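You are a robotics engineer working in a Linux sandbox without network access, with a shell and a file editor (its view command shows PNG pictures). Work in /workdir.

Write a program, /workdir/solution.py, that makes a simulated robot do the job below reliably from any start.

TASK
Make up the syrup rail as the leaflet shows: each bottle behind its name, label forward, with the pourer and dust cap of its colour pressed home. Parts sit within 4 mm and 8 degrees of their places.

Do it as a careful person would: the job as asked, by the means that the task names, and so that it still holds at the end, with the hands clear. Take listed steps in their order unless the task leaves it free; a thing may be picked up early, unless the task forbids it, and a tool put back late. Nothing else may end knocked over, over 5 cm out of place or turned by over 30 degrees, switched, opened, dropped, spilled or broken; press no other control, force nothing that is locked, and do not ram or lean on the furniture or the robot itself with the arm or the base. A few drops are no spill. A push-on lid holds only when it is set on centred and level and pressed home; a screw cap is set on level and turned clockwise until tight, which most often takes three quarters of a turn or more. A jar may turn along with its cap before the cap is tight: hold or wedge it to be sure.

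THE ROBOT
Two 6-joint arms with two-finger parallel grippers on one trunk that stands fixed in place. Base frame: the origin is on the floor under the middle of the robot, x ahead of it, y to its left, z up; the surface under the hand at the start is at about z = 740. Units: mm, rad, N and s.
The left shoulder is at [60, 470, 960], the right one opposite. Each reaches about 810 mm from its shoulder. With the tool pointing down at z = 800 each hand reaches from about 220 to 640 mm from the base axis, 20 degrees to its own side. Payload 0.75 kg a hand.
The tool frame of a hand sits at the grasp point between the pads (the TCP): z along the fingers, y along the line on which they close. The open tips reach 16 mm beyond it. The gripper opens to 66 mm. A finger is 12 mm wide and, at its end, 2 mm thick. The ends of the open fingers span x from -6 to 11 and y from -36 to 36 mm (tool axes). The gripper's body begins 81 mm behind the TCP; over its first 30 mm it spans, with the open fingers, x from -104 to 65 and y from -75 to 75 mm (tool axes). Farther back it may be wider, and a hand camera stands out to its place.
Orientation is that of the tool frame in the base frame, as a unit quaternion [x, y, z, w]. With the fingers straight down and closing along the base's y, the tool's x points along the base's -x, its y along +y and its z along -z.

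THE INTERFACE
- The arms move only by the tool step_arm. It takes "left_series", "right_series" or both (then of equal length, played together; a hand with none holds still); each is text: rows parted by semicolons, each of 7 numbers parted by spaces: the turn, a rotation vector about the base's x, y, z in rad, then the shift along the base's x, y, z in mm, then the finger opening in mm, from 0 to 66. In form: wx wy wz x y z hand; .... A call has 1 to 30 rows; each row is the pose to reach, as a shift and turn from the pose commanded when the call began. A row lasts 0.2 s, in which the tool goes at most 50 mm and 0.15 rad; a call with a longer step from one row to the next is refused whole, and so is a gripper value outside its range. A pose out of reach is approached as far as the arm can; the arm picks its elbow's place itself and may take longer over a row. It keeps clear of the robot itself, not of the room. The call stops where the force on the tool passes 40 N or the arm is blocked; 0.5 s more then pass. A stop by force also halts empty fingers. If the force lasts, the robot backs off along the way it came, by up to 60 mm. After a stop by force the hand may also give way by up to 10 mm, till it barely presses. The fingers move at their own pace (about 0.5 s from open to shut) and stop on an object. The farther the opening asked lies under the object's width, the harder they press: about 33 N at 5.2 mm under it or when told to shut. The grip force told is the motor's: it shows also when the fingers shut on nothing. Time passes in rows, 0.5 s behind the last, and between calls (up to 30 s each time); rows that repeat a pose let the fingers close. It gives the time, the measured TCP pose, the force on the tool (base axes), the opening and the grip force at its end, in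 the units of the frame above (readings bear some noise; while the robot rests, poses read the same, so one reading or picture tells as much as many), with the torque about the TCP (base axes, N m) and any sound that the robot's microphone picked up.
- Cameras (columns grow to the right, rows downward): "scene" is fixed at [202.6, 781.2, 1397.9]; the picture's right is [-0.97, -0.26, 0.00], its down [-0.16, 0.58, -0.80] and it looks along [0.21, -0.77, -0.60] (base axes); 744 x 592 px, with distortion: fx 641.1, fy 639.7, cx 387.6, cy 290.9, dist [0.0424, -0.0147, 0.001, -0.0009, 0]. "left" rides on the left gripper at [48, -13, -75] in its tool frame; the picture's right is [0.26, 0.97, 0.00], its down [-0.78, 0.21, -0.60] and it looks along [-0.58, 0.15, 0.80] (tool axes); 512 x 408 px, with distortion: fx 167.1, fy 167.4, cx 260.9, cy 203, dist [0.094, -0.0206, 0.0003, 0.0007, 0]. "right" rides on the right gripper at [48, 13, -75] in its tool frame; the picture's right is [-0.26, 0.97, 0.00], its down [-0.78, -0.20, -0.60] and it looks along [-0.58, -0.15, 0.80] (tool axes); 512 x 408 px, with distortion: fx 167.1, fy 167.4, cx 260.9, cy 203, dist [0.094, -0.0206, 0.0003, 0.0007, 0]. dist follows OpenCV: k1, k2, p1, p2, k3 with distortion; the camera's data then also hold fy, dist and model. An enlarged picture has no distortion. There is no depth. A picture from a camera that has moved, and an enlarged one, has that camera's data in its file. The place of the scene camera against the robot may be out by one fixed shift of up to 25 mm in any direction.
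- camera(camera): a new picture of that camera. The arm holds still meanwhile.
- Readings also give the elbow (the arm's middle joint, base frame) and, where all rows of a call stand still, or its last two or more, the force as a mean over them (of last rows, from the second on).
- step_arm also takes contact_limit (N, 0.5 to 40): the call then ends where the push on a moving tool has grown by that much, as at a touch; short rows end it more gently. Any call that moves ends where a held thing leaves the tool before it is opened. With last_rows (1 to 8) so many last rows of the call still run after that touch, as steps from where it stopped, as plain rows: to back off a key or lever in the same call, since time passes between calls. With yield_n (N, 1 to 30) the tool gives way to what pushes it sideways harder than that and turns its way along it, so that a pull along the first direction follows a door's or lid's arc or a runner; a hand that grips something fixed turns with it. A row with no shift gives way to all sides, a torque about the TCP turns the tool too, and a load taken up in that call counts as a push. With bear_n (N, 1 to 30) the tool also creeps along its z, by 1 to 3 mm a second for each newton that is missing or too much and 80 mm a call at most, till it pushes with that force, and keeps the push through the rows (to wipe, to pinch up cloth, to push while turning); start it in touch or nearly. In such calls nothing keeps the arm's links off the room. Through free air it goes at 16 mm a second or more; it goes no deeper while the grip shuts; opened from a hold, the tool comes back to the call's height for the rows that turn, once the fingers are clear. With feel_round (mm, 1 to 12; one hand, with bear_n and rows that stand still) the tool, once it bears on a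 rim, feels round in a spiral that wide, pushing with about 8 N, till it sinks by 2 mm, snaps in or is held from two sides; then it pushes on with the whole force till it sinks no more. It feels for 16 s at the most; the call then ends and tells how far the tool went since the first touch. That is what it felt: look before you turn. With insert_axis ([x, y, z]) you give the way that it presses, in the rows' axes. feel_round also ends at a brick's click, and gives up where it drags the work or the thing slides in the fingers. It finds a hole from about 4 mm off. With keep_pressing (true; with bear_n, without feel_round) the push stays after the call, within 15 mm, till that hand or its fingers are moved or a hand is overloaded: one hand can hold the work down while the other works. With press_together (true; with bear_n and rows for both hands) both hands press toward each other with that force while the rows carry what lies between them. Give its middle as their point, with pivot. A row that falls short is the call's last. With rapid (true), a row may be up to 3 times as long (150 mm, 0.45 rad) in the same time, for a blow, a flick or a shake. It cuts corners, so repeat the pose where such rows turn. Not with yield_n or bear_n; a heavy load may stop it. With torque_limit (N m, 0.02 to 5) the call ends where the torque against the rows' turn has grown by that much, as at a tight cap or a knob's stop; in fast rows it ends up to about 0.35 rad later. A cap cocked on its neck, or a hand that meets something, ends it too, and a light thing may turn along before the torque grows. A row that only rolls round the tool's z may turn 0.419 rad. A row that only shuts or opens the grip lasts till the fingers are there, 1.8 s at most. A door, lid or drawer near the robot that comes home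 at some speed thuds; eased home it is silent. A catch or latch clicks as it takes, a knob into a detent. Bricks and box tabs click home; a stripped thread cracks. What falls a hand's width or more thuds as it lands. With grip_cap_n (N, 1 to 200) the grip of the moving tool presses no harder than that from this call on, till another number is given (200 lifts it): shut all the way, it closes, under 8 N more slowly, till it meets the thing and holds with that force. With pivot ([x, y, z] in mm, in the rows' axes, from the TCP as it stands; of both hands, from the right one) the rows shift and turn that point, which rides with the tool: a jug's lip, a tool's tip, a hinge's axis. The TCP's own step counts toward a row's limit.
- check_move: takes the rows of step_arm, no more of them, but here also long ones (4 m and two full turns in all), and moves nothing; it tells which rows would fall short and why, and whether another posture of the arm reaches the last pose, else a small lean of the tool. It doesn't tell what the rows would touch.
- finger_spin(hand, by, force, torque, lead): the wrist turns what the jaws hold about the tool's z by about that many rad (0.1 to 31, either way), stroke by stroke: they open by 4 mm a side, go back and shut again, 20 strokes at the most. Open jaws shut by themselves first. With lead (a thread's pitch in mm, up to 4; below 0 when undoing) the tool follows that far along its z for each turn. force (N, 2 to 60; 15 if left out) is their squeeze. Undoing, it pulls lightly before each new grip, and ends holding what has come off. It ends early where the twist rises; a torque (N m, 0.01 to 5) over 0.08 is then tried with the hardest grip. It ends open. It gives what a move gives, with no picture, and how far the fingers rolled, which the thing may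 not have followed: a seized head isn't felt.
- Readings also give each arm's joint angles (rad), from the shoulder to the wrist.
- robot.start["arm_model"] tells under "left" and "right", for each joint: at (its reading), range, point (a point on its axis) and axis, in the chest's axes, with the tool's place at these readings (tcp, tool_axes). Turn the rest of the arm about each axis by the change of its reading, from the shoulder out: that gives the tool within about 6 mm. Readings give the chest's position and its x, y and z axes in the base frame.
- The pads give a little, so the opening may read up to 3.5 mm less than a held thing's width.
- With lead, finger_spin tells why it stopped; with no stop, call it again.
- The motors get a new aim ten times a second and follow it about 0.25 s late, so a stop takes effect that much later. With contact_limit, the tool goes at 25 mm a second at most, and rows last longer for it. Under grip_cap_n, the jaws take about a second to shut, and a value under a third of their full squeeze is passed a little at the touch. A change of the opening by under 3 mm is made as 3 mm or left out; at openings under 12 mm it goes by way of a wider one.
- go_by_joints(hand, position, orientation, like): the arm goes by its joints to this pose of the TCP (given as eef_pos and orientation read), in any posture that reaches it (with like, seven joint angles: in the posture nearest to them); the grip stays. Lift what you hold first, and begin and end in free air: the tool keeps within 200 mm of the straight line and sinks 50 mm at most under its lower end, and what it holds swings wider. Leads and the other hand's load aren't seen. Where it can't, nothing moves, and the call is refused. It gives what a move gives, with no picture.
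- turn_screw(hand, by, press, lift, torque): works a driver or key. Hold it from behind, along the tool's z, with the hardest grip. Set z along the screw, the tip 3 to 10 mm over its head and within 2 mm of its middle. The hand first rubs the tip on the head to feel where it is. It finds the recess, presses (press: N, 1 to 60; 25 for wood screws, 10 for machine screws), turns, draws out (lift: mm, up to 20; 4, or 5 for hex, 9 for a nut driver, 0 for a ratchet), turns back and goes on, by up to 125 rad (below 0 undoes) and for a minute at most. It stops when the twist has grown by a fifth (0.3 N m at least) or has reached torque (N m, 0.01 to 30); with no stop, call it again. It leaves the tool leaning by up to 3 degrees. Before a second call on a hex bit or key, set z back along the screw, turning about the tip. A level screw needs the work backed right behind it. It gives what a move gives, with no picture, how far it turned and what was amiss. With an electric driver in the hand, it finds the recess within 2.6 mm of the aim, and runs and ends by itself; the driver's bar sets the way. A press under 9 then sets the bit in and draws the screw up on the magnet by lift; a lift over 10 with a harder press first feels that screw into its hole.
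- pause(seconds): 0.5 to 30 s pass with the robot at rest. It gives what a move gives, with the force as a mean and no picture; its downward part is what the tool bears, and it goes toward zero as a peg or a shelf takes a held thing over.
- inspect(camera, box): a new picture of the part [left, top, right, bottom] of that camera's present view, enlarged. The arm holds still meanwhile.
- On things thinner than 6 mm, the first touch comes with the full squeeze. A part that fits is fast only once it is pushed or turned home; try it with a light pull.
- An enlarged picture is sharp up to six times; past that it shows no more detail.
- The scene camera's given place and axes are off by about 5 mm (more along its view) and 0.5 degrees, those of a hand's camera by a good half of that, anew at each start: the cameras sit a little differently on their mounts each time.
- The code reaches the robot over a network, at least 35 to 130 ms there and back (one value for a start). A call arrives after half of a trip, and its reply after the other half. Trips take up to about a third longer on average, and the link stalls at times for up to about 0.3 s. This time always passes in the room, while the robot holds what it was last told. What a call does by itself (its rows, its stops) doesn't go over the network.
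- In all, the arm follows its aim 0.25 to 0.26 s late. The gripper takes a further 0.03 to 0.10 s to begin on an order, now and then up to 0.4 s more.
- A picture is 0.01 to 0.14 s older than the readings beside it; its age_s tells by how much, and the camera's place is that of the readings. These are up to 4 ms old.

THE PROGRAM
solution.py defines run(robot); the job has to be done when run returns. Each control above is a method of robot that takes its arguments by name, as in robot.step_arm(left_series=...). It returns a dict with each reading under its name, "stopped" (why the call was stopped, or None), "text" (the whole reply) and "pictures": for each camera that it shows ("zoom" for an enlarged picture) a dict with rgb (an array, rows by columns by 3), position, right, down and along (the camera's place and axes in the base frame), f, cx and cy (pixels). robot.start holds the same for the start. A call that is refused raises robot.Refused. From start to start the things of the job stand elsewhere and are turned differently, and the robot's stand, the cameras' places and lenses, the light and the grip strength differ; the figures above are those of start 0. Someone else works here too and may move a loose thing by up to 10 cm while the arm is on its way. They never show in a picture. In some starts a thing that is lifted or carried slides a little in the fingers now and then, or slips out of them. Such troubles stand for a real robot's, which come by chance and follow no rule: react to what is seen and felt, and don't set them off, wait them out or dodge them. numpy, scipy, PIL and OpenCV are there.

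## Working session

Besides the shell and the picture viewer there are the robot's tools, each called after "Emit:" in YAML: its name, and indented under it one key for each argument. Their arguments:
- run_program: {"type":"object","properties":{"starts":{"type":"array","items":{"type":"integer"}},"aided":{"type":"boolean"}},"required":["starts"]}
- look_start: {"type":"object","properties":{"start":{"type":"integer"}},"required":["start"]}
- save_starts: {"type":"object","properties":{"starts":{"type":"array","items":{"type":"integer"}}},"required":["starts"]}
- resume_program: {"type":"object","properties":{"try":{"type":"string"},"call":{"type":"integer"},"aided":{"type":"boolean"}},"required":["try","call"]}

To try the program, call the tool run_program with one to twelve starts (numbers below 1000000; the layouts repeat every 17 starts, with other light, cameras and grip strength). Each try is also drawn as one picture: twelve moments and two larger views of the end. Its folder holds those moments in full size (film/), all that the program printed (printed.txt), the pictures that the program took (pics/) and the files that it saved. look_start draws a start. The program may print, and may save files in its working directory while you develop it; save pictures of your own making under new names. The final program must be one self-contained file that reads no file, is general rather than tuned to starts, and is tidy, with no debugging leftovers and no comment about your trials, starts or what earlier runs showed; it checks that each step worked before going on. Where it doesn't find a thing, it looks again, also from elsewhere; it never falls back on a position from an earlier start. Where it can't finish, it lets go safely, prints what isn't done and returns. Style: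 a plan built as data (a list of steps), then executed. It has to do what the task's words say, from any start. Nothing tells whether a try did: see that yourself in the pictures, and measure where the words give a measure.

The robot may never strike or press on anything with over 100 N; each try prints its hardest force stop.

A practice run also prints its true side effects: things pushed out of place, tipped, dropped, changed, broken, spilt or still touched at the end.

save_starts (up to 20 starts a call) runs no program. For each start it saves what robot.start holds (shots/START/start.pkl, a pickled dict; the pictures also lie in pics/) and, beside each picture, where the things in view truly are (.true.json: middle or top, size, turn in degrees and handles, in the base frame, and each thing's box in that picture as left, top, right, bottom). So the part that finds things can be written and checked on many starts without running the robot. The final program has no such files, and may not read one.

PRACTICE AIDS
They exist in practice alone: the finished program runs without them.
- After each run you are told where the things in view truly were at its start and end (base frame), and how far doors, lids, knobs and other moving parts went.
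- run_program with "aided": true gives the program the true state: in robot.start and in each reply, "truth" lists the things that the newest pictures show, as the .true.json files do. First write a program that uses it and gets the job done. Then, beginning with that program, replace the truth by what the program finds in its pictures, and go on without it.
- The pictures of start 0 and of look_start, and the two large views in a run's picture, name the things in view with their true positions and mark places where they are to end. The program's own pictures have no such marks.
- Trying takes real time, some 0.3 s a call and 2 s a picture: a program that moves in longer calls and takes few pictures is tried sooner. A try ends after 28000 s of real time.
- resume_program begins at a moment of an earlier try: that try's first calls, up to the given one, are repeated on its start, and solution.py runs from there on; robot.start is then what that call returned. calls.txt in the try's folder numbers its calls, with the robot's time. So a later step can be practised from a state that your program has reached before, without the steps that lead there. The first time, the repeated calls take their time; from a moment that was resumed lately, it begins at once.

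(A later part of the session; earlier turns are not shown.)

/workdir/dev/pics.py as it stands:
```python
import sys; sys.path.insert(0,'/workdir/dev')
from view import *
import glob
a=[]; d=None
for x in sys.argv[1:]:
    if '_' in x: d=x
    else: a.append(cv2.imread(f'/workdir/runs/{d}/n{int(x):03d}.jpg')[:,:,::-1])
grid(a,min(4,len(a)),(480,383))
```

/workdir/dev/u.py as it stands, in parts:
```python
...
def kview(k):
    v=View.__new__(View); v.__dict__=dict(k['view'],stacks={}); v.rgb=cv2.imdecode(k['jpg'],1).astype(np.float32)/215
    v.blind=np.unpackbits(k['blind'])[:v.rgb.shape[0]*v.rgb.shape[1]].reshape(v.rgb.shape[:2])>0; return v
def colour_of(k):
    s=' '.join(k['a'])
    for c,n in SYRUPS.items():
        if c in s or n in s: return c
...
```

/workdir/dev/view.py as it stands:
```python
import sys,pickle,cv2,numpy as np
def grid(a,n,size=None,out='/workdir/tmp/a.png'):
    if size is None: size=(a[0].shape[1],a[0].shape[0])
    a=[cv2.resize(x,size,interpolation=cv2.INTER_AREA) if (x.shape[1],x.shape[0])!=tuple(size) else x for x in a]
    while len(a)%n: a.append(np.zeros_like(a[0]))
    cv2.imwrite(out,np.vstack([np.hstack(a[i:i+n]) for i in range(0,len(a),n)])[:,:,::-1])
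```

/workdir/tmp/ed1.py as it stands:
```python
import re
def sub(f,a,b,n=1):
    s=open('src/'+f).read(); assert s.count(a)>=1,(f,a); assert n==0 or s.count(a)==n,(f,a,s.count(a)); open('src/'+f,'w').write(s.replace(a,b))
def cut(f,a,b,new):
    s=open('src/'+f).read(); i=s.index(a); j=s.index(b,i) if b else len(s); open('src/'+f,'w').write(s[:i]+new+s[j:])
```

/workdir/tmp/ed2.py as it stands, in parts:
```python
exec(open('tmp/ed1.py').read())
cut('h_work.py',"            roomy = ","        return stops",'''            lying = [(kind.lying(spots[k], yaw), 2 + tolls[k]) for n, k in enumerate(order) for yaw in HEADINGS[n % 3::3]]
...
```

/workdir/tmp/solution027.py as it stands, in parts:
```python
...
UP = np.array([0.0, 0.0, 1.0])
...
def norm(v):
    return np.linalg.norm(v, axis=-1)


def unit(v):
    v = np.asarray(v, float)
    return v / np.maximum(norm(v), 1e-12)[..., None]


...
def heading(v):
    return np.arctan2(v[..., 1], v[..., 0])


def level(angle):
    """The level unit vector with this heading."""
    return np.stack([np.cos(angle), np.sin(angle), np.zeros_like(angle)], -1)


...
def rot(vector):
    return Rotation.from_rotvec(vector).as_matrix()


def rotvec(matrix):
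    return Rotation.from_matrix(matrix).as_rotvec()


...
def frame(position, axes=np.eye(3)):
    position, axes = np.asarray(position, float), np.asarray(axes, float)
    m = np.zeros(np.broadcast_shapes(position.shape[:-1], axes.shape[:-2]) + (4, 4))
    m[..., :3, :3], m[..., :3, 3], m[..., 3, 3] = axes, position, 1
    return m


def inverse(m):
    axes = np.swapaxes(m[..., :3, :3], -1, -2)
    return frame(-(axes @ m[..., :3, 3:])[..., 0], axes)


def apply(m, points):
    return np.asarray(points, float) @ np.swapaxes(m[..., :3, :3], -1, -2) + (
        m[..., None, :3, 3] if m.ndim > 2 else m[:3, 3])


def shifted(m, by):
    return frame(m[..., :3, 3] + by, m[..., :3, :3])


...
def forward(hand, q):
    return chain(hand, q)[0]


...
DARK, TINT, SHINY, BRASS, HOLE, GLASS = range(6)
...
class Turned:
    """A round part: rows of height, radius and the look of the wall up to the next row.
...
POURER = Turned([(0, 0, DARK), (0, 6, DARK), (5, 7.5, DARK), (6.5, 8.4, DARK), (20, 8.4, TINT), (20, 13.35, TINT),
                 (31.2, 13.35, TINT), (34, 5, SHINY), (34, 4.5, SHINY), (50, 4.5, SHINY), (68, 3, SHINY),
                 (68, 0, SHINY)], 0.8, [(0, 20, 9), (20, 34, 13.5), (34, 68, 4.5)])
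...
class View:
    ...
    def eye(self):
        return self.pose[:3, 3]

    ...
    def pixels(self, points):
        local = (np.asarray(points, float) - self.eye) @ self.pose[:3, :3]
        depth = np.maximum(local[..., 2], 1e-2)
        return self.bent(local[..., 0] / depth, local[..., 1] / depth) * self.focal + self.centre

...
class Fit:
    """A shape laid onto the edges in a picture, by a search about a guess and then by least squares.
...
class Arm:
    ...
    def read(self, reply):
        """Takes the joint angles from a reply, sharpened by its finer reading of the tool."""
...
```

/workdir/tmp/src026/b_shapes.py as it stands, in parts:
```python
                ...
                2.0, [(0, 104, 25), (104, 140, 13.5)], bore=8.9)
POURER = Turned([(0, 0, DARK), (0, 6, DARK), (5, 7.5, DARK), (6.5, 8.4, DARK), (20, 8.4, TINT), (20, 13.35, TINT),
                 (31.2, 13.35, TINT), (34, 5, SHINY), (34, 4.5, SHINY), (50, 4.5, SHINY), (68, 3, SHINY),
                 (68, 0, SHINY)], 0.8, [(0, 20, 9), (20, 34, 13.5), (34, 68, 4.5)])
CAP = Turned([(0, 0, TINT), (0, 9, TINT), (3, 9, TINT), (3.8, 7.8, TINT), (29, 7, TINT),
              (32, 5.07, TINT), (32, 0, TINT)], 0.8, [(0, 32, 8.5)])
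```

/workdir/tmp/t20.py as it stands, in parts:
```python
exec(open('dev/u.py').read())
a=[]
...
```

View /workdir/tmp/a.png

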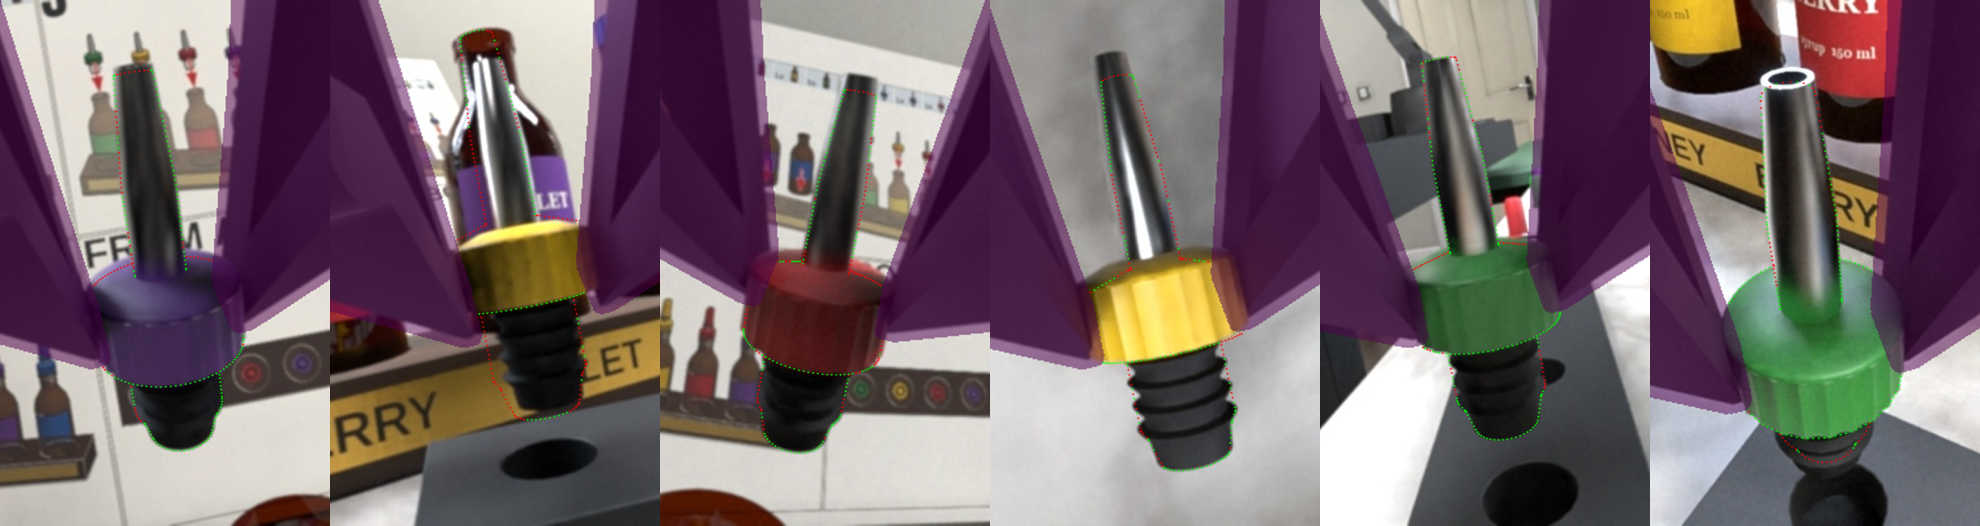

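```bash
cd /workdir; grep -h -A12 '"green pourer"' shots/0/pics/*scene*.true.json | tr -d ' \n' | cut -c1-300; echo; cat > tmp/t21.py <<'E'
exec(open('dev/u.py').read())
import os
data=[]
for d in sorted(glob.glob('runs/02[456]_*')):
    K=pickle.load(open(d+'/keep.pkl','rb'))[1]
    for k in K:
        if k['fits'] and k['fits'][0]['shape']=='POURER' and k['a'][0] in('held','rest'): data.append((d[5:],k))
pickle.dump(data,open('tmp/pourers.pkl','wb')); print(len(data))
E
python3 tmp/t21.py; cat > tmp/t22.py <<'E'
exec(open('dev/u.py').read())
data=pickle.load(open('tmp/pourers.pkl','rb'))
# unwrap good side-on pictures into the part's own plane
ims=[]
for run,k in data:
    if k['a'][0]!='held' or float(k['a'][2])<0.74: continue
    v=kview(k); P=k['fits'][0]['pose']; eye=apply(inverse(P),v.eye)
    if abs(eye[2]-20)>28: continue
    e=level(heading(eye)+np.pi/2); zz,xx=np.meshgrid(np.arange(74,-5,-.1),np.arange(-16,16.01,.1),indexing='ij')
    px=np.float32(v.pixels(apply(P,xx[...,None]*e+zz[...,None]*UP)))
    im=np.clip(cv2.remap(v.rgb,px,None,cv2.INTER_CUBIC)**.6*230,0,255).astype(np.uint8)
    for z in range(0,71,5): im[int((74-z)*10),:12]=(255,0,0); cv2.putText(im,str(z),(12,int((74-z)*10)+4),0,.4,(255,0,0))
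    for z,r in zip(POURER.z,POURER.r):
        for s in(-1,1): cv2.circle(im,(int(160+s*r*10),int((74-z)*10)),2,(0,255,255),-1)
    cv2.putText(im,str(eye.round()),(40,12),0,.45,(255,0,0)); ims.append(im)
print(len(ims)); grid(ims[::max(1,len(ims)//6)][:6],6,(321,790))
E
python3 tmp/t22.py
```

```text
{"time_s":0.0,"things":[{"name":"bottlerail","centre":[503.0,85.0,756.0],"size":[380.0,76.0,32.0],"yaw":-95.0,"tilt":0,"foot_top_z":[740.0,772.0],"box":[232,253,390,433]},{"name":"mintbottle","centre":[489.0,-303.0,810.0],"size":[50.0,50.0,140.0],"yaw":22.0,"tilt":0,"foot_top_z":[740.0,880.0],"box":

669
34/workdir/tmp/t22.py:11: RuntimeWarning: invalid value encountered in power
  im=np.clip(cv2.remap(v.rgb,px,None,cv2.INTER_CUBIC)**.6*230,0,255).astype(np.uint8)
/workdir/tmp/t22.py:11: RuntimeWarning: invalid value encountered in cast
  im=np.clip(cv2.remap(v.rgb,px,None,cv2.INTER_CUBIC)**.6*230,0,255).astype(np.uint8)
```

View /workdir/tmp/a.png

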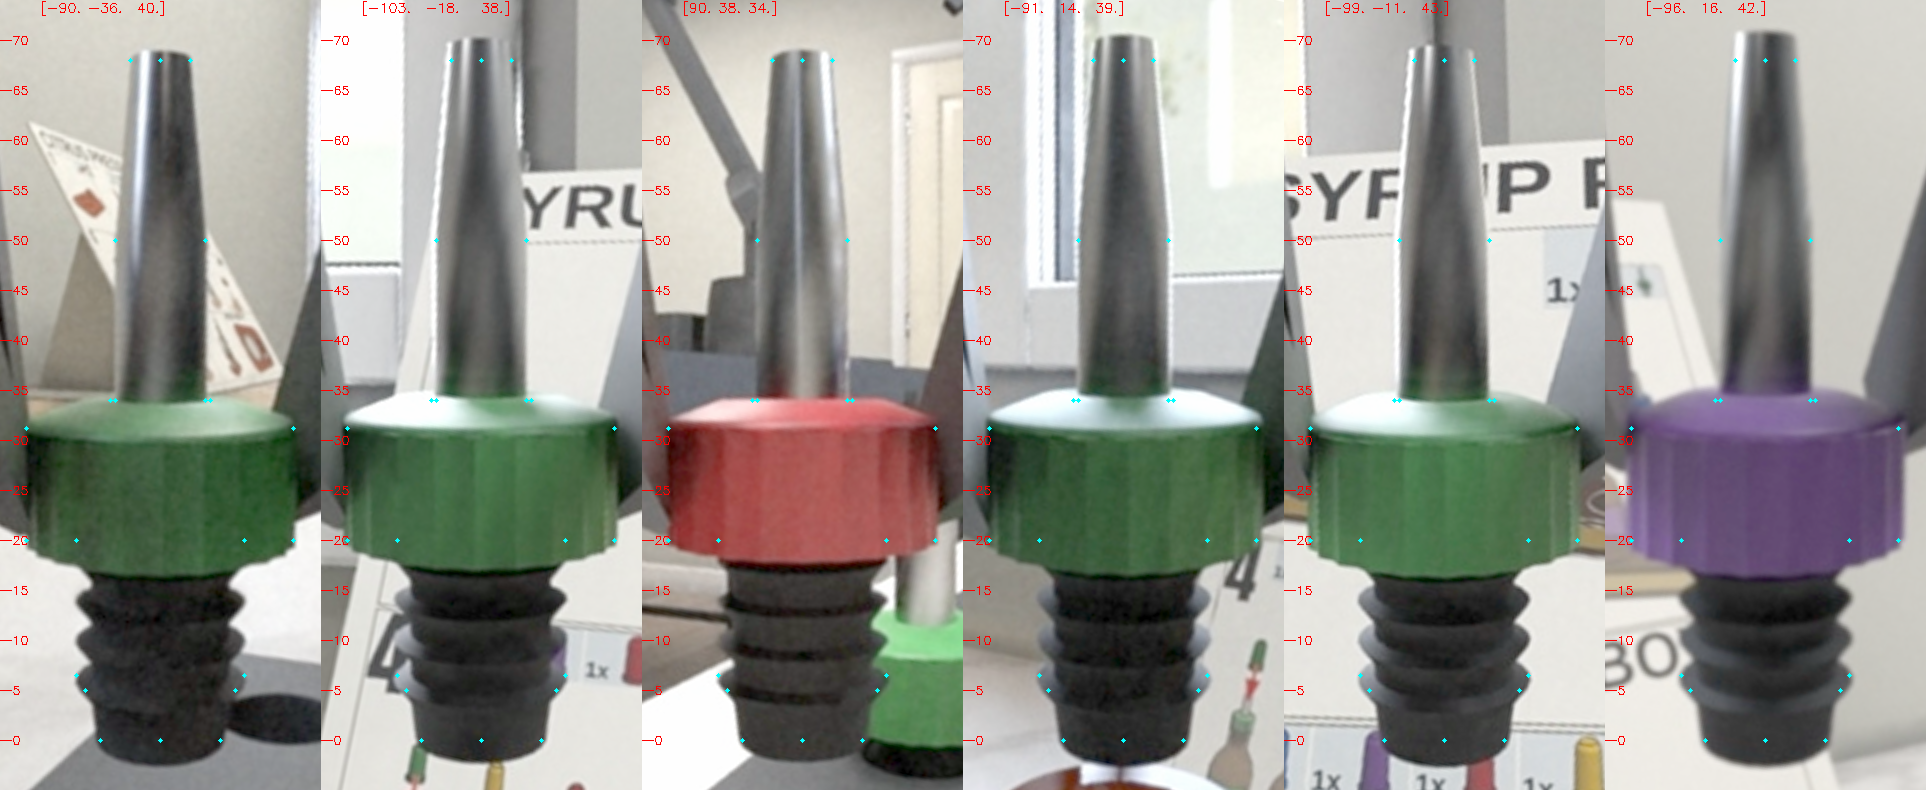

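```bash
cd /workdir; cat > tmp/t23.py <<'E'
exec(open('dev/u.py').read())
data=pickle.load(open('tmp/pourers.pkl','rb'))
T=pickle.load(open('runs/025_start18/keep.pkl','rb'))[0]; print(T['green pourer']['size'],T['green dust cap']['size'])
def model(p):
    rows=[(0,0,DARK),(0,p['r0'],DARK)]
    for k in range(3): rows+=[(p['z1']+k*p['dz'],p['rt'],DARK),(p['z1']+k*p['dz']+p['up'],p['rp'],DARK)]
    rows+=[(p['z1']+3*p['dz'],p['rt'],DARK),(20,p['rt'],TINT),(20,p['rc'],TINT),(p['zc'],p['rc'],TINT),(p['zt'],p['rd'],SHINY),(p['zt'],p['rs'],SHINY),(p['zk'],p['rs'],SHINY),(68,p['re'],SHINY),(68,0,SHINY)]
    return Turned(rows,.8,POURER.rods)
P0=dict(r0=6.1,z1=4.5,dz=4,up=2,rt=6.9,rp=8.4,rc=13.35,zc=31.2,zt=34,rd=5.5,rs=4.4,zk=50,re=3)
rng=np.random.default_rng(0)
S=[(r,k) for r,k in data if float(k['a'][2])>.6]; S=[S[i] for i in rng.permutation(len(S))[:110]]
V=[kview(k) for r,k in S]
def fit(i,shape,guess,search):
    k=S[i][1]; f=k['fits'][0]
    return Fit(V[i],shape,guess,(4,4,4,.1,.1,.1),colour_of(k),search,False,f['sunk'])
def score(f):
    if not hasattr(f,'last'): return 0
    m,t=f.last[4:]; return (t*np.exp(-.5*(m/.8)**2)).mean()
if __name__=='__main__':
    sh=model(P0); poses=[]
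    for i in range(len(S)):
        g=S[i][1]['fits'][0]['pose']; d=unit(apply(g,UP*27)-V[i].eye)
        fs=[fit(i,sh,shifted(g,d*a),0) for a in(-4.5,-3,-1.5,0,1.5)]; f=max(fs,key=score); poses.append(f.pose)
    print('depth change',np.percentile([(apply(p,UP*27)-apply(k['fits'][0]['pose'],UP*27))@unit(apply(p,UP*27)-v.eye) for p,(r,k),v in zip(poses,S,V)],[5,25,50,75,95]))
    def total(p,keep=False):
        s=model(p); fs=[fit(i,s,poses[i],0) for i in range(len(S))]
        if keep: poses[:]=[f.pose for f in fs]; print('match',np.mean([f.match for f in fs]))
        return np.mean([score(f) for f in fs])
    p=dict(P0); best=total(p,True); print(best,flush=True); t0=time.time()
    for step in(.2,.1):
        for key in p:
            h=step*dict(zk=12,rd=5,zc=2,zt=2).get(key,1)
            for s in(1,-1):
                moved=False
                while time.time()-t0<500:
                    q=dict(p); q[key]+=s*h; x=total(q)
                    if x<=best+2e-4: break
                    p,best,moved=q,x,True
                if moved: break
        best=total(p,True); print(best,{k:round(v,2) for k,v in p.items()},time.time()-t0,flush=True)
E
python3 tmp/t23.py
```

```text
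[27.0, 27.0, 68.0] [18.0, 18.0, 32.0]
depth change [-2.55 -0.87 -0.27 -0.06  0.55]
match 0.8259551932384813
0.46862272204023264
match 0.8552675195817462
0.4896344990986074 {'r0': 6.1, 'z1': 4.1, 'dz': 4, 'up': 2, 'rt': 6.9, 'rp': 8.4, 'rc': 13.35, 'zc': 31.6, 'zt': 35.2, 'rd': 5.5, 'rs': 4.4, 'zk': 50, 're': 3} 76.93696308135986
match 0.8739452287941273
0.5064783319508416 {'r0': 6.3, 'z1': 4.0, 'dz': 4, 'up': 2, 'rt': 7.0, 'rp': 8.5, 'rc': 13.25, 'zc': 31.8, 'zt': 35.2, 'rd': 5.5, 'rs': 4.5, 'zk': 48.8, 're': 3} 155.09412908554077
```

```bash
cd /workdir; sed -i "s/^P0=.*/P0=dict(r0=6.3,z1=4,dz=4,up=2,rt=7,rp=8.5,rc=13.25,zc=31.8,zt=35.2,rd=5.5,rs=4.5,zk=49,re=3)/; s/for step in(.2,.1)/for step in(.15,.08,.08)/" tmp/t23.py; python3 tmp/t23.py
```

```text
[27.0, 27.0, 68.0] [18.0, 18.0, 32.0]
depth change [-1.41 -0.3   0.05  0.31  1.3 ]
match 0.8764702401965584
0.5082126049909463
match 0.8794852903871484
0.5138639339508269 {'r0': 6.45, 'z1': 4, 'dz': 4, 'up': 2, 'rt': 7, 'rp': 8.5, 'rc': 13.4, 'zc': 31.8, 'zt': 35.2, 'rd': 5.5, 'rs': 4.5, 'zk': 50.8, 're': 3} 68.41830444335938
match 0.8828566193597155
0.5170918624826439 {'r0': 6.45, 'z1': 3.92, 'dz': 4, 'up': 2, 'rt': 7, 'rp': 8.5, 'rc': 13.4, 'zc': 31.96, 'zt': 35.04, 'rd': 5.5, 'rs': 4.5, 'zk': 49.84, 're': 3} 147.40459847450256
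match 0.8834972584977747
0.5177969986031573 {'r0': 6.45, 'z1': 3.92, 'dz': 4, 'up': 2, 'rt': 7, 'rp': 8.5, 'rc': 13.32, 'zc': 31.96, 'zt': 35.04, 'rd': 5.5, 'rs': 4.5, 'zk': 49.84, 're': 3} 222.89501214027405
```

```bash
cd /workdir; python3 - <<'E'
exec(open('tmp/ed1.py').read())
cut('b_shapes.py','POURER = Turned','CAP = Turned','''POURER = Turned([(0, 0, DARK), (0, 6.5, DARK)] + [(z, 8.5 if z % 4 else 7, DARK) for z in range(4, 18, 2)]
                + [(20, 7, TINT), (20, 13.35, TINT), (32, 13.35, TINT), (35, 5.5, SHINY), (35, 4.5, SHINY),
                   (50, 4.5, SHINY), (68, 3, SHINY), (68, 0, SHINY)], 0.8, [(0, 20, 9), (20, 34, 13.5), (34, 68, 4.5)])
''')
E
cat > tmp/t24.py <<'E'
exec(open('dev/u.py').read())
import os
data=[(r,k) for r,k in pickle.load(open('tmp/pourers.pkl','rb')) if k['a'][0]=='held']
rng=np.random.default_rng(1)
hard=[x for x in data if float(x[1]['a'][2])<.66]; easy=[x for x in data if float(x[1]['a'][2])>=.66]
S=hard+[easy[i] for i in rng.permutation(len(easy))[:50]]
def axes(k):
    w,U=np.linalg.eigh(k['fits'][0]['prior'][:3,:3]); y=U[:,2]; return np.c_[U[:,0],y,np.cross(U[:,0],y)]
def score(f):
    if not hasattr(f,'last'): return 0
    m,t=f.last[4:]; return (t*np.exp(-.5*(m/.8)**2)).mean()
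def F(v,k,g,search=4,sp=(2.5,1,2.5,.02,.15,.02)): return Fit(v,POURER,g,sp,colour_of(k),search,False,axes=axes(k))
if not os.path.exists('tmp/ref.pkl'):
    R=[]
    for r,k in S:
        v=kview(k); g=k['fits'][0]['pose']; d=unit(apply(g,UP*27)-v.eye)
        f=max([F(v,k,shifted(g,d*a),s,(4,3,4,.05,.15,.05)) for a in(-9,-6,-3,0,3,6) for s in(0,4)],key=score); R.append((f.pose,f.match))
    pickle.dump(R,open('tmp/ref.pkl','wb'))
R=pickle.load(open('tmp/ref.pkl','rb'))
def cur(v,k,g):
    fits=[]
    for slid in(0,5,10,15,20,25):
        fits.append(F(v,k,shifted(g,-UP*slid)))
        if fits[-1].match>.75: break
    return max(fits,key=lambda f:f.match+.05*(f is fits[0]))
def multi(v,k,g):
    d=unit(apply(g,UP*27)-v.eye)
    fits=[F(v,k,shifted(g,d*a),s) for a,s in((0,0),(0,4),(-3,3),(3,3))]
    for slid in(5,10,15,20,25):
        if max(f.match for f in fits)>.75: break
        fits.append(F(v,k,shifted(g,-UP*slid)))
    return max(fits,key=lambda f:f.match)
def ev(fn,sig,slid=0):
    rng=np.random.default_rng(2); E=[]; M=[]; t0=time.time()
    for (r,k),(P,m) in zip(S,R):
        v=kview(k); A=axes(k)
        for _ in range(2):
            c=apply(P,UP*29); g=frame(c+A@(rng.normal(0,1,3)*[sig,.3,sig])+UP*slid,rot(A[:,1]*rng.normal(0,.025*sig)))@shifted(P,-c)
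            f=fn(v,k,g); E.append(norm((f.pose-P)[:3,3])); M.append(f.match)
    print(fn.__name__,sig,slid,'err',np.percentile(E,[50,75,90,97,100]),'match',np.percentile(M,[0,3,10,50]),round(time.time()-t0))
if __name__=='__main__':
    print(len(hard),'ref match',np.percentile([m for p,m in R],[0,3,10,50,90]))
    for fn in(cur,multi):
        for sig,slid in((.5,0),(1.8,0),(1,7)): ev(fn,sig,slid)
E
python3 tmp/t24.py
```

```text
42 ref match [0.62 0.68 0.73 0.83 0.94]
cur 0.5 0 err [0.01 0.02 0.31 0.65 2.08] match [0.61 0.67 0.73 0.83] 31
cur 1.8 0 err [ 0.02  0.04  0.58  1.69 11.79] match [0.54 0.66 0.72 0.83] 30
cur 1 7 err [0.02 0.05 0.42 0.82 1.47] match [0.64 0.67 0.73 0.83] 37
multi 0.5 0 err [0.01 0.03 0.26 0.62 1.66] match [0.61 0.68 0.74 0.84] 60
multi 1.8 0 err [0.02 0.04 0.44 0.77 7.04] match [0.63 0.68 0.74 0.84] 72
multi 1 7 err [0.02 0.05 0.41 0.82 1.47] match [0.65 0.68 0.74 0.83] 72
```

```bash
cd /workdir; cat > tmp/t25.py <<'E'
exec(open('dev/u.py').read())
np.set_printoptions(precision=3)
K=pickle.load(open('runs/026_start26/keep.pkl','rb'))
for m in K[2]:
    if 965<m['t']<1024:
        a,b=forward(m['hand'],m['got']),forward(m['hand'],m['goal'])
        print(round(m['t']),m['goal'].round(2),((m['got']-m['goal'])*1000).round(),(a-b)[:3,3].round(1),m['force'],b[:3,3].round())
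print([h for h in K[6] if 980<h[0]<1030])
E
python3 tmp/t25.py; dev/lg 026_start31 -A22 "^405 identify"; python3 dev/pics.py 026_start31 40 41 42 45 026_start26 101 102 026_start31 103 104
```

```text
965 [-0.06  0.68  1.58 -0.44  0.3  -2.58] [  6. -11.  16.  65.  28. -70.] [-8.8  5.5 -2.7] [-5.5  0.1 -2.2] [ 638. -527.  802.]
967 [-0.06  0.8   1.46 -0.47  0.31 -2.53] [  0.  -7.  22.  55.   9. -58.] [-8.7  2.9 -5.1] [ 4.  -0.9 -2.4] [ 658. -531.  773.]
970 [-0.06  0.88  1.37 -0.46  0.32 -2.54] [  0.  -3.  11.  66.   6. -75.] [-5.2  3.8 -3.8] [-1.3 -0.5 -2.5] [ 671. -534.  755.]
973 [-0.06  0.88  1.37 -0.46  0.32 -2.54] [  0.   0.   7.  60.  -1. -64.] [-3.   3.8 -3.6] [ 3.   0.  -2.7] [ 671. -534.  755.]
975 [-0.06  0.88  1.37 -0.46  0.32 -2.54] [  0.  -1.   0.  59.   4. -66.] [-1.3  3.2 -1.2] [ 8.2 -0.3 -3.5] [ 671. -534.  755.]
977 [-0.06  0.88  1.37 -0.46  0.32 -2.54] [ -0.  -1.   4.  55.   2. -61.] [-2.3  3.1 -2.2] [ 5.9 -0.6 -1.9] [ 671. -534.  755.]
980 [-0.06  0.83  1.39 -0.36  0.36 -2.64] [  0.  -8.   2.  12.  10. -18.] [-0.9  0.5  3. ] [ 1.8 -1.2 -0.9] [ 669. -531.  773.]
991 [ 0.69  0.76  1.15 -1.08  0.97  1.59] [ -4.   6.  33. -67. -73.  33.] [ 5.7  5.3 -7.5] [-3.1 -1.6 -2.7] [ 627. -193.  927.]
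993 [ 0.77  0.66  1.26 -1.12  1.04  1.64] [ -2.  -3.  18. -59. -61.  22.] [6.6 7.1 2.9] [-5.4 -6.4 -2.8] [ 586. -176.  957.]
996 [ 0.77  0.67  1.27 -1.14  1.03  1.68] [ -0.   7.   4. -58. -58.  21.] [7.6 9.7 1. ] [ 6.8  5.8 -0.5] [ 586. -176.  944.]
999 [ 0.77  0.67  1.27 -1.14  1.03  1.68] [ -0.  -8.   8. -53. -52.  21.] [6.4 8.3 8.2] [5.9 6.1 0.9] [ 586. -176.  944.]
1001 [ 0.77  0.67  1.27 -1.14  1.03  1.68] [ -0.   5.   5. -42. -48.   7.] [5.6 8.  0.6] [ 5.8  5.1 -1.4] [ 586. -176.  944.]
1004 [ 0.77  0.67  1.27 -1.14  1.03  1.68] [ -0.  -6.   3. -48. -50.  16.] [6.6 8.4 8.5] [5.1 4.6 1.7] [ 586. -176.  944.]
1007 [ 0.77  0.68  1.27 -1.13  1.03  1.67] [ -0.   1.   2. -39. -40.   3.] [5.4 6.9 3.2] [ 5.5  3.9 -1. ] [ 586. -175.  941.]
1010 [ 0.77  0.68  1.27 -1.13  1.03  1.67] [ -0.   0.  -1. -37. -41.   8.] [5.7 7.5 4.7] [ 5.   5.7 -0.6] [ 586. -175.  941.]
1012 [ 0.77  0.68  1.27 -1.13  1.03  1.67] [ -0.  -0.  10. -37. -40.   3.] [4.  5.7 0.9] [ 2.3  2.1 -2.3] [ 586. -175.  941.]
1014 [ 0.77  0.68  1.27 -1.13  1.03  1.67] [ -0.  -0.   7. -39. -41.   4.] [4.8 6.4 2.5] [ 3.2  3.6 -1.1] [ 586. -175.  941.]
1016 [ 0.77  0.69  1.28 -1.14  1.02  1.7 ] [  1. -10.   7. -38. -32.   8.] [4.  5.3 7.8] [-8.9 -7.9  0.4] [ 587. -175.  931.]
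1019 [ 0.77  0.66  1.25 -1.1   1.05  1.63] [  0.   1.   6. -37. -36.   9.] [4.7 5.4 2.5] [ 0.5 -0.3 -1.6] [ 586. -175.  957.]
1021 [ 0.73  0.79  1.01 -1.02  1.06  1.5 ] [ -0.  -0.   5. -38. -36.   3.] [5.4 4.3 4.3] [-4.1 -3.5 -1.9] [ 622. -165.  952.]
[(980.3, 'purple pourer', [670.0, -536.0, 776.0], 69.0), (988.6, 'purple pourer', [638.0, -207.0, 942.0], -18.0), (990.6, 'purple pourer', [630.0, -188.0, 908.0], -24.0), (993.3, 'purple pourer', [591.0, -169.0, 947.0], -24.0), (995.9, 'purple pourer', [592.0, -167.0, 932.0], -24.0), (998.6, 'purple pourer', [591.0, -168.0, 939.0], -25.0), (1001.4, 'purple pourer', [590.0, -168.0, 932.0], -25.0), (1004.0, 'purple pourer', [591.0, -168.0, 940.0], -25.0), (1007.1, 'purple pourer', [590.0, -169.0, 931.0], -25.0), (1009.5, 'purple pourer', [590.0, -168.0, 933.0], -25.0), (1011.7, 'purple pourer', [588.0, -170.0, 929.0], -25.0), (1013.8, 'purple pourer', [589.0, -169.0, 931.0], -25.0), (1015.9, 'purple pourer', [588.0, -171.0, 926.0], -25.0), (1017.2, 'purple pourer', [588.0, -169.0, 924.0], -25.0), (1019.1, 'purple pourer', [589.0, -170.0, 947.0], -25.0), (1020.8, 'purple pourer', [626.0, -160.0, 941.0], -26.0), (1023.2, 'purple pourer', [673.0, -45.0, 754.0], -37.0), (1024.4, 'purple pourer', [674.0, -46.0, 753.0], -34.0)]
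405 identify berryB 0.74 #40
405 LEG berryB right 1.57 17.3 
418 rest berryB 0.83 0.85 [-1.5 -1.1 -3.2] #41
420 rest berryB 0.86 0.79 [0.3 -0.2 1.8] #42
432 grip berryB right 1.57 44.3 [-1.1 -1. 0.1] 
435 TROUBLE the berryB was missed 
450 identify berryB 0.73 #43
450 LEG berryB right 1.57 17.3 
464 rest berryB 0.84 0.86 [-1.9 -2.1 -1.9] #44
466 rest berryB 0.85 0.78 [0.4 0. 1.7] #45
477 grip berryB right 1.57 44.6 [-0.9 0.3 -0.2] 
480 TROUBLE the berryB was missed 
495 identify berryB 0.73 #46
495 LEG berryB right 1.35 17.0 
508 rest berryB 0.61 0.98 [2.2 -5.9 1.] #47
510 rest berryB 0.7 0.78 [-4.8 4.4 0.4] #48
522 grip berryB right 1.35 48.3 [1.9 2.9 5.6] 
524 held berryB 0.75 0.66 [2.4 -0.2 11.5] [0.3 -2.5 -0.] #49
524 stop table [624. -352. 740.] 1.0 
536 held berryB 0.98 0.64 [3.1 -0.5 9.6] [-1.2 1.4 0.] #50
536 label 74 [-157.4 18.1 180.] 
540 down [0.8 1.1 0.5] [1.1 -3. 0.3] 
544 rest berryB 0.95 0.9 [0.1 -0.1 -0.4] #51
```

View /workdir/tmp/a.png

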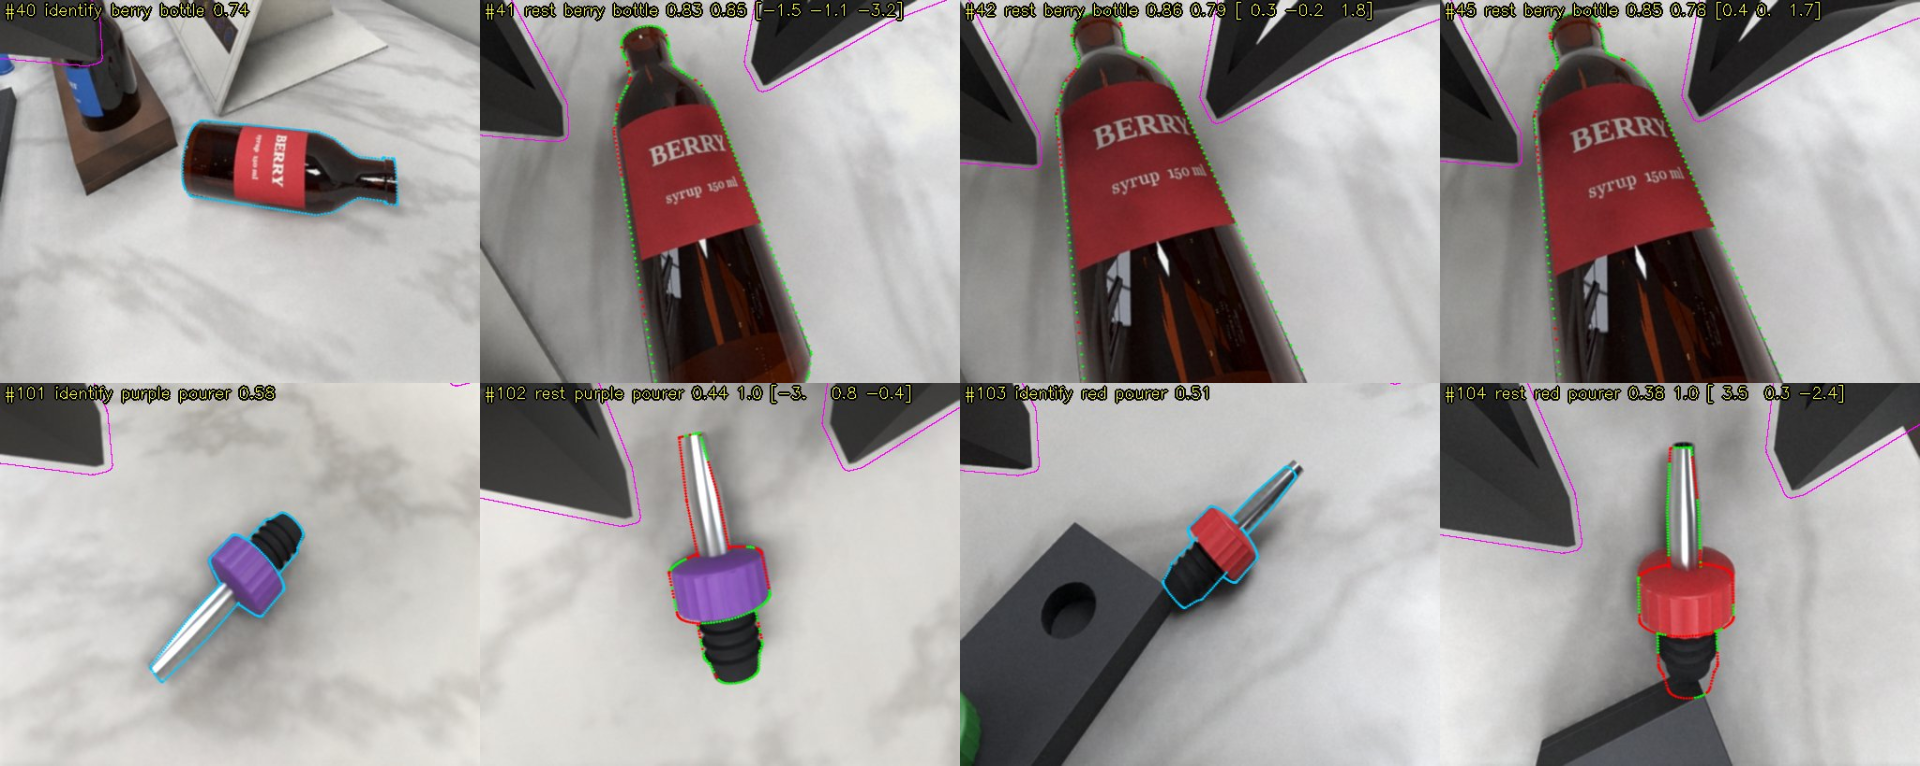

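```bash
cd /workdir; cat > tmp/t25.py <<'E'
exec(open('dev/u.py').read())
np.set_printoptions(precision=2)
K=pickle.load(open('runs/026_start26/keep.pkl','rb'))
for m in K[2]:
    if 750<m['t']<965 and m['hand']=='right':
        a,b=forward(m['hand'],m['got']),forward(m['hand'],m['aim'])
        print(round(m['t']),m['goal'][3:],((m['got']-m['goal'])*1000).round(),'got-aim',(a-b)[:3,3].round(),(1000*rotvec(a[:3,:3]@b[:3,:3].T)).round())
E
python3 tmp/t25.py; grep -a -h -o "stopped in row.*" runs/026_start26/*.txt | cut -c1-600 | head -5; ls runs/026_start26 | grep -v jpg
```

```text
752 [-0.37  0.82  0.6 ] [ 0. -1. -3.  5.  3. -1.] got-aim [ -2.  -1. -20.] [-21.  38.  -3.]
754 [-0.37  0.82  0.6 ] [ 0. -1.  9.  1. -5.  0.] got-aim [ -3.  -2. -24.] [-25.  40.  -1.]
756 [-0.37  0.82  0.6 ] [ 0. -1.  1.  2. -0.  0.] got-aim [ -3.  -1. -22.] [-22.  38.  -3.]
758 [-0.38  0.79  0.62] [ 0. -6.  2. -3. -3.  6.] got-aim [ -2.  -2. -19.] [-19.  31.  -5.]
762 [-0.39  0.76  0.63] [  0. -23.  -6.  -5.  -6.  -3.] got-aim [ 0. -0. -5.] [-9.  6.  4.]
774 [-0.37  0.86  0.62] [ -1. -23. -13.  -2.  -5.  -1.] got-aim [ 2.  0. -1.] [-2.  2. -1.]
778 [-0.03  1.52  0.03] [ -1.  -3. -44.   7.  14.   3.] got-aim [ 3.  3. -4.] [ 2. 13. -1.]
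782 [-0.02  1.6  -0.09] [-11. -17. -37.   8.   8.  -5.] got-aim [ 3. -0. 13.] [ 10. -22.  -6.]
803 [ 0.53  0.94 -1.08] [ -1. -13.  -1.  11.  11.   6.] got-aim [-1. -0.  2.] [18. 25. -3.]
807 [ 0.03  1.3  -0.18] [  5.  -6.   9.  -1. -23.  -2.] got-aim [-0.  1. -6.] [19.  8. -3.]
817 [-0.21  0.53 -2.84] [ 11.   9. -48.   1.  70. -11.] got-aim [1. 1. 2.] [  8.  51. -12.]
819 [-0.31  0.31 -2.73] [  5.  -9. -10.  30.  52. -38.] got-aim [-5.  3. -4.] [ 5. 61. -6.]
821 [-0.3   0.31 -2.75] [  3.  -2.  -5.  25.  51. -30.] got-aim [-7.  3. -7.] [ 8. 69. -9.]
824 [-0.28  0.32 -2.77] [  0.   2.  -7.  12.  47. -14.] got-aim [-7.  2. -8.] [ 10.  69. -15.]
827 [-0.28  0.32 -2.77] [ 1. -9.  0.  0. 32. -2.] got-aim [-4.  2. -2.] [  6.  52. -15.]
829 [-0.28  0.32 -2.77] [  0.  -1.   1.  16.  35. -17.] got-aim [-7.  3. -6.] [ 10.  66. -12.]
832 [-0.28  0.32 -2.77] [ 0. -1.  0.  8. 25. -8.] got-aim [-5.  2. -5.] [  7.  57. -11.]
834 [-0.25  0.38 -2.81] [ 0. -2. -6.  6. 29. -7.] got-aim [-5.  3. -3.] [ 10.  58. -10.]
838 [-0.2   0.49 -2.85] [  0.   8. -21. -23.  36.  17.] got-aim [-3.  1. -3.] [  2.  62. -12.]
845 [-0.23  0.55 -2.83] [ -4.   6. -21.  -6.  30.   4.] got-aim [-1. -0.  0.] [  9.  54. -15.]
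854 [-0.63  1.33  1.46] [  3. -10.  17. -56. -42.  30.] got-aim [0. 1. 6.] [-18.  -8.  -5.]
858 [ 0.2   0.66 -0.35] [ -8.  -5.  12.  -5. -37.   5.] got-aim [1. 2. 6.] [12. -6.  3.]
862 [ 0.56  1.37 -1.39] [ -7.  27. -20.   3.   1.  25.] got-aim [ 0.  2. -2.] [40. 19.  4.]
864 [ 0.22  1.52 -0.99] [ -8.  34. -44.   5.   7.  16.] got-aim [-1. -1. -6.] [ 34.  24. -11.]
872 [-0.21  0.63 -2.82] [  9.  11. -32. -10.  41. -17.] got-aim [ 1. -0. -0.] [  5.  54. -14.]
874 [-0.42  0.31 -2.6 ] [  8. -19.  10.  49.  25. -57.] got-aim [-4.  1. -1.] [  2.  57. -14.]
884 [-0.63  1.39  1.48] [  3. -11.  18. -51. -47.  13.] got-aim [1. 0. 4.] [-20.  -4.  -5.]
888 [ 0.13  0.65 -0.23] [ -8.  -3.  15.   7. -52. -19.] got-aim [2. 1. 3.] [12. -7.  5.]
892 [ 0.57  1.72 -1.43] [  -3.   81. -134.    9.   38.   62.] got-aim [ 2.  1. -5.] [36. 25.  2.]
894 [ 0.22  1.53 -0.99] [ -6.   7. -34.  -0. -10.  11.] got-aim [-0.  1.  4.] [31.  6. -6.]
903 [-0.2   0.63 -2.83] [  9.  10. -25. -14.  38. -16.] got-aim [-0.  0. -1.] [  5.  55. -13.]
905 [-0.39  0.31 -2.63] [  8. -16.   8.  67.  27. -77.] got-aim [-3.  4. -0.] [ 7. 59. -8.]
915 [-0.63  1.4   1.48] [  2.  -7.  20. -50. -46.   9.] got-aim [0. 0. 3.] [-20.   2.  -4.]
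919 [ 0.13  0.65 -0.23] [ -8. -13.  24.   8. -52. -15.] got-aim [0. 2. 5.] [15. -9.  3.]
923 [ 0.57  1.72 -1.42] [  -3.   74. -112.    7.   31.   62.] got-aim [ 1.  2. -3.] [38. 26.  1.]
925 [ 0.22  1.49 -1.  ] [ -6.  16. -27.  -2. -14.  10.] got-aim [0. 1. 1.] [31. 10. -5.]
933 [-0.21  0.62 -2.82] [ 10.   9. -29. -17.  41. -11.] got-aim [1. 0. 1.] [  3.  52. -15.]
935 [-0.42  0.31 -2.59] [  9. -15.   7.  59.  29. -67.] got-aim [-2.  3. -1.] [  3.  59. -11.]
945 [-0.63  1.39  1.48] [ -1. -10.  20. -47. -48.   4.] got-aim [1. 1. 4.] [-17.   1.   0.]
949 [ 0.13  0.65 -0.23] [ -9.  -9.  22.  -2. -48.  -2.] got-aim [1. 1. 5.] [11. -4. -0.]
953 [ 0.57  1.72 -1.43] [  -2.   81. -129.   14.   38.   69.] got-aim [ 2.  2. -2.] [37. 26. -1.]
955 [ 0.22  1.48 -1.  ] [ -9.  17. -18.   2. -16.   1.] got-aim [-1. -1. -2.] [31. 16. -1.]
963 [-0.22  0.62 -2.81] [ 11.   5. -23. -13.  44. -12.] got-aim [0. 0. 1.] [  2.  56. -13.]
stopped in row 3 (right hand): the force on the tool passed its limit at 40 N (the reading  
stopped in row 4 (right hand): the held thing left the tool; the commanded pose is now the thud 
stopped in row 4 (right hand): the held thing left the tool; the commanded pose is now the measured one 
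stopped in row 4 (right hand): the held thing left the tool; the commanded pose is now the measured one.
calls.txt
film
film.png
keep.pkl
log.txt
pics
printed.txt
solution.py
```

```bash
cd /workdir; cat > tmp/t26.py <<'E'
exec(open('dev/u.py').read())
np.set_printoptions(precision=2)
A=[]
for d in sorted(glob.glob('runs/02[2-6]_*')):
    K=pickle.load(open(d+'/keep.pkl','rb')); st=[(r['time'],r['stopped']) for n,r in K[3] if r.get('stopped')]
    for m in K[2]:
        if m['free'] and (not st or m['t']<st[0][0]): A.append((m['got']-m['goal'])*1000)
    for t,s in st[:1]:
        hand='right' if 'right hand' in s else 'left'; print(d[5:],t,s[14:330] if 'force' in s else s[14:70])
        M=[m for m in K[2] if m['hand']==hand]; i=[k for k,m in enumerate(M) if m['t']>t][0]
        for m in M[i-2:i]+M[i:i+3]+M[i+8:i+9]:
            a,b=forward(m['hand'],m['got']),forward(m['hand'],m['aim'])
            print('  ',round(m['t']),int(m['free']),((m['got']-m['goal'])*1000).round(),'got-aim',(a-b)[:3,3].round(),(1000*rotvec(a[:3,:3]@b[:3,:3].T)).round())
print(np.percentile(np.abs(A),[50,90,99,99.9,100],axis=0))
E
python3 tmp/t26.py | tr -s ' ' | head -90
```

```text
Traceback (most recent call last):
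  File "/workdir/tmp/t26.py", line 5, in <module>
    K=pickle.load(open(d+'/keep.pkl','rb')); st=[(r['time'],r['stopped']) for n,r in K[3] if r.get('stopped')]
                  ~~~~^^^^^^^^^^^^^^^^^^^^
FileNotFoundError: [Errno 2] No such file or directory: 'runs/022_start1/keep.pkl'
```

```bash
cd /workdir; sed -i "s#for d in sorted(glob.glob('runs/02\[2-6\]_\*')):#for d in sorted(f[:-9] for f in glob.glob('runs/02[2-6]_*/keep.pkl')):#" tmp/t26.py; python3 tmp/t26.py | tr -s ' ' | head -90
```

```text
024_start2 1148.6 3 (right hand): the force on the tool passed its limit at 40 N (the readings are from after the stop); the commanded pose is now the measured one
 1135 1 [-0. 1. -9. 1. -0. -1.] got-aim [ -1. -0. -17.] [-19. 20. -1.]
 1137 1 [-0. 1. -5. 2. 4. 1.] got-aim [ -2. -1. -18.] [-21. 25. -4.]
 1152 0 [ -2. -6. -25. 3. 11. -4.] got-aim [ 2. 1. -5.] [-8. 9. -4.]
 1160 1 [-15. -3. -45. 25. 25. -13.] got-aim [ 2. 0. 10.] [17. -9. -1.]
 1203 1 [ -2. -13. -12. 26. 6. -12.] got-aim [ 1. -0. -1.] [ 5. 20. 1.]
 1218 1 [ 1. -1. 2. 10. 6. -9.] got-aim [-3. -5. -4.] [-3. 23. 4.]
025_start18 198.1 6 (left hand): the held thing left the tool; the comman
 193 1 [-1. 0. -1. 1. 4. -6.] got-aim [ -4. 2. -18.] [17. 24. -3.]
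 196 1 [-0. 6. 3. 0. 2. 0.] got-aim [ -6. 3. -28.] [26. 42. 0.]
 200 1 [ -1. -9. -43. 5. 21. 4.] got-aim [ 2. -2. -5.] [ 6. 11. -0.]
 204 0 [ -4. -1. -33. 7. 16. 1.] got-aim [ 3. -2. -4.] [ 1. 11. 2.]
 206 1 [ -7. -11. -21. 17. 18. -2.] got-aim [ 1. -0. -0.] [-9. 10. 1.]
 248 1 [-6. -2. -3. 27. 12. -3.] got-aim [-1. -0. -1.] [-20. 25. 5.]
025_start22 418.7 5 (right hand): the held thing left the tool; the comma
 413 1 [ 0. 1. -2. 4. -2. -3.] got-aim [ -4. -1. -21.] [-17. 32. -3.]
 416 1 [ 0. 9. -5. -4. 1. 5.] got-aim [ -4. -2. -32.] [-26. 47. -9.]
 420 1 [ -1. -23. -17. 4. -6. -10.] got-aim [ 2. 1. -7.] [-8. 7. 1.]
 425 0 [ -3. -8. -22. 7. 3. -8.] got-aim [ 4. 2. -4.] [-4. 5. -3.]
 428 1 [ 5. 14. -90. -26. 51. -38.] got-aim [1. 0. 4.] [-30. -11. -5.]
 476 1 [-11. 7. -2. 35. 4. -18.] got-aim [2. 2. 5.] [27. 18. -1.]
025_start29 244.9 5 (right hand): the held thing left the tool; the comma
 240 1 [-0. 1. -1. 1. -5. -1.] got-aim [ -2. -2. -18.] [-29. 16. -2.]
 241 1 [-0. 1. -0. -0. 0. -1.] got-aim [ -3. -3. -19.] [-35. 19. -1.]
 250 0 [ -2. -16. -12. 7. 1. -9.] got-aim [ 0. 1. -4.] [-10. 5. 1.]
 255 1 [ 6. -16. -34. 7. 15. -4.] got-aim [ 1. 2. 10.] [ -2. -10. 2.]
 275 1 [-10. -17. -2. 17. 1. -19.] got-aim [-1. 1. 3.] [5. 8. 6.]
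 301 1 [ 6. 7. -31. 1. 15. 8.] got-aim [ 2. 2. 10.] [ 0. -13. -0.]
025_start32 485.4 5 (right hand): the held thing left the tool; the comma
 480 1 [ 0. 2. 2. -6. -2. 8.] got-aim [ -3. -4. -28.] [-36. 28. -4.]
 482 1 [ 0. 1. -4. -3. 2. 6.] got-aim [ -3. -3. -25.] [-32. 28. -2.]
 490 0 [ 0. -18. -20. 4. 2. -1.] got-aim [ 1. 2. -4.] [-2. 6. -0.]
 496 1 [ 10. -17. -55. -5. 29. 7.] got-aim [ 2. 0. 15.] [-11. -17. -0.]
 516 1 [ -9. -17. -11. 19. 6. -11.] got-aim [-0. 1. 2.] [ 5. 10. 5.]
 538 1 [ 5. 25. -50. -16. 40. -28.] got-aim [-1. 1. -9.] [-46. 5. 3.]
026_start26 770.8 3 (right hand): the force on the tool passed its limit at 40 N (the readings are from after the stop); the commanded pose is now the measured one
 758 0 [ 0. -6. 2. -3. -3. 6.] got-aim [ -2. -2. -19.] [-19. 31. -5.]
 762 0 [ 0. -23. -6. -5. -6. -3.] got-aim [ 0. -0. -5.] [-9. 6. 4.]
 774 0 [ -1. -23. -13. -2. -5. -1.] got-aim [ 2. 0. -1.] [-2. 2. -1.]
 778 1 [ -1. -3. -44. 7. 14. 3.] got-aim [ 3. 3. -4.] [ 2. 13. -1.]
 782 1 [-11. -17. -37. 8. 8. -5.] got-aim [ 3. -0. 13.] [ 10. -22. -6.]
 824 1 [ 0. 2. -7. 12. 47. -14.] got-aim [-7. 2. -8.] [ 10. 69. -15.]
026_start28 189.8 5 (left hand): the held thing left the tool; the comman
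 185 1 [-0. 1. 2. -3. -3. 4.] got-aim [ -4. 2. -17.] [24. 25. 3.]
 188 1 [ 0. 1. -3. 3. -1. -5.] got-aim [ -4. 2. -20.] [28. 32. 0.]
 194 0 [ -5. -20. -6. 22. 3. -23.] got-aim [-1. -0. -4.] [ 5. 12. -4.]
 197 1 [-12. -21. -21. 31. 27. -22.] got-aim [ 0. -1. 5.] [-13. 11. -6.]
 201 1 [ 4. -11. -18. 5. 5. -4.] got-aim [ 1. -1. -0.] [4. 2. 2.]
 223 1 [ -1. -2. 8. 22. -9. -10.] got-aim [-2. 0. -3.] [-6. 15. -1.]
[[ 1.22 2.53 3.74 3.23 3.82 3.29]
 [ 4.3 8.57 11.5 9.5 11.08 9.91]
 [ 8.65 15.75 21.86 17.99 19.2 19.12]
 [11.72 21.11 32.79 28.8 26. 27.78]
 [14.58 26.23 70.33 35.54 38.63 34.14]]
```

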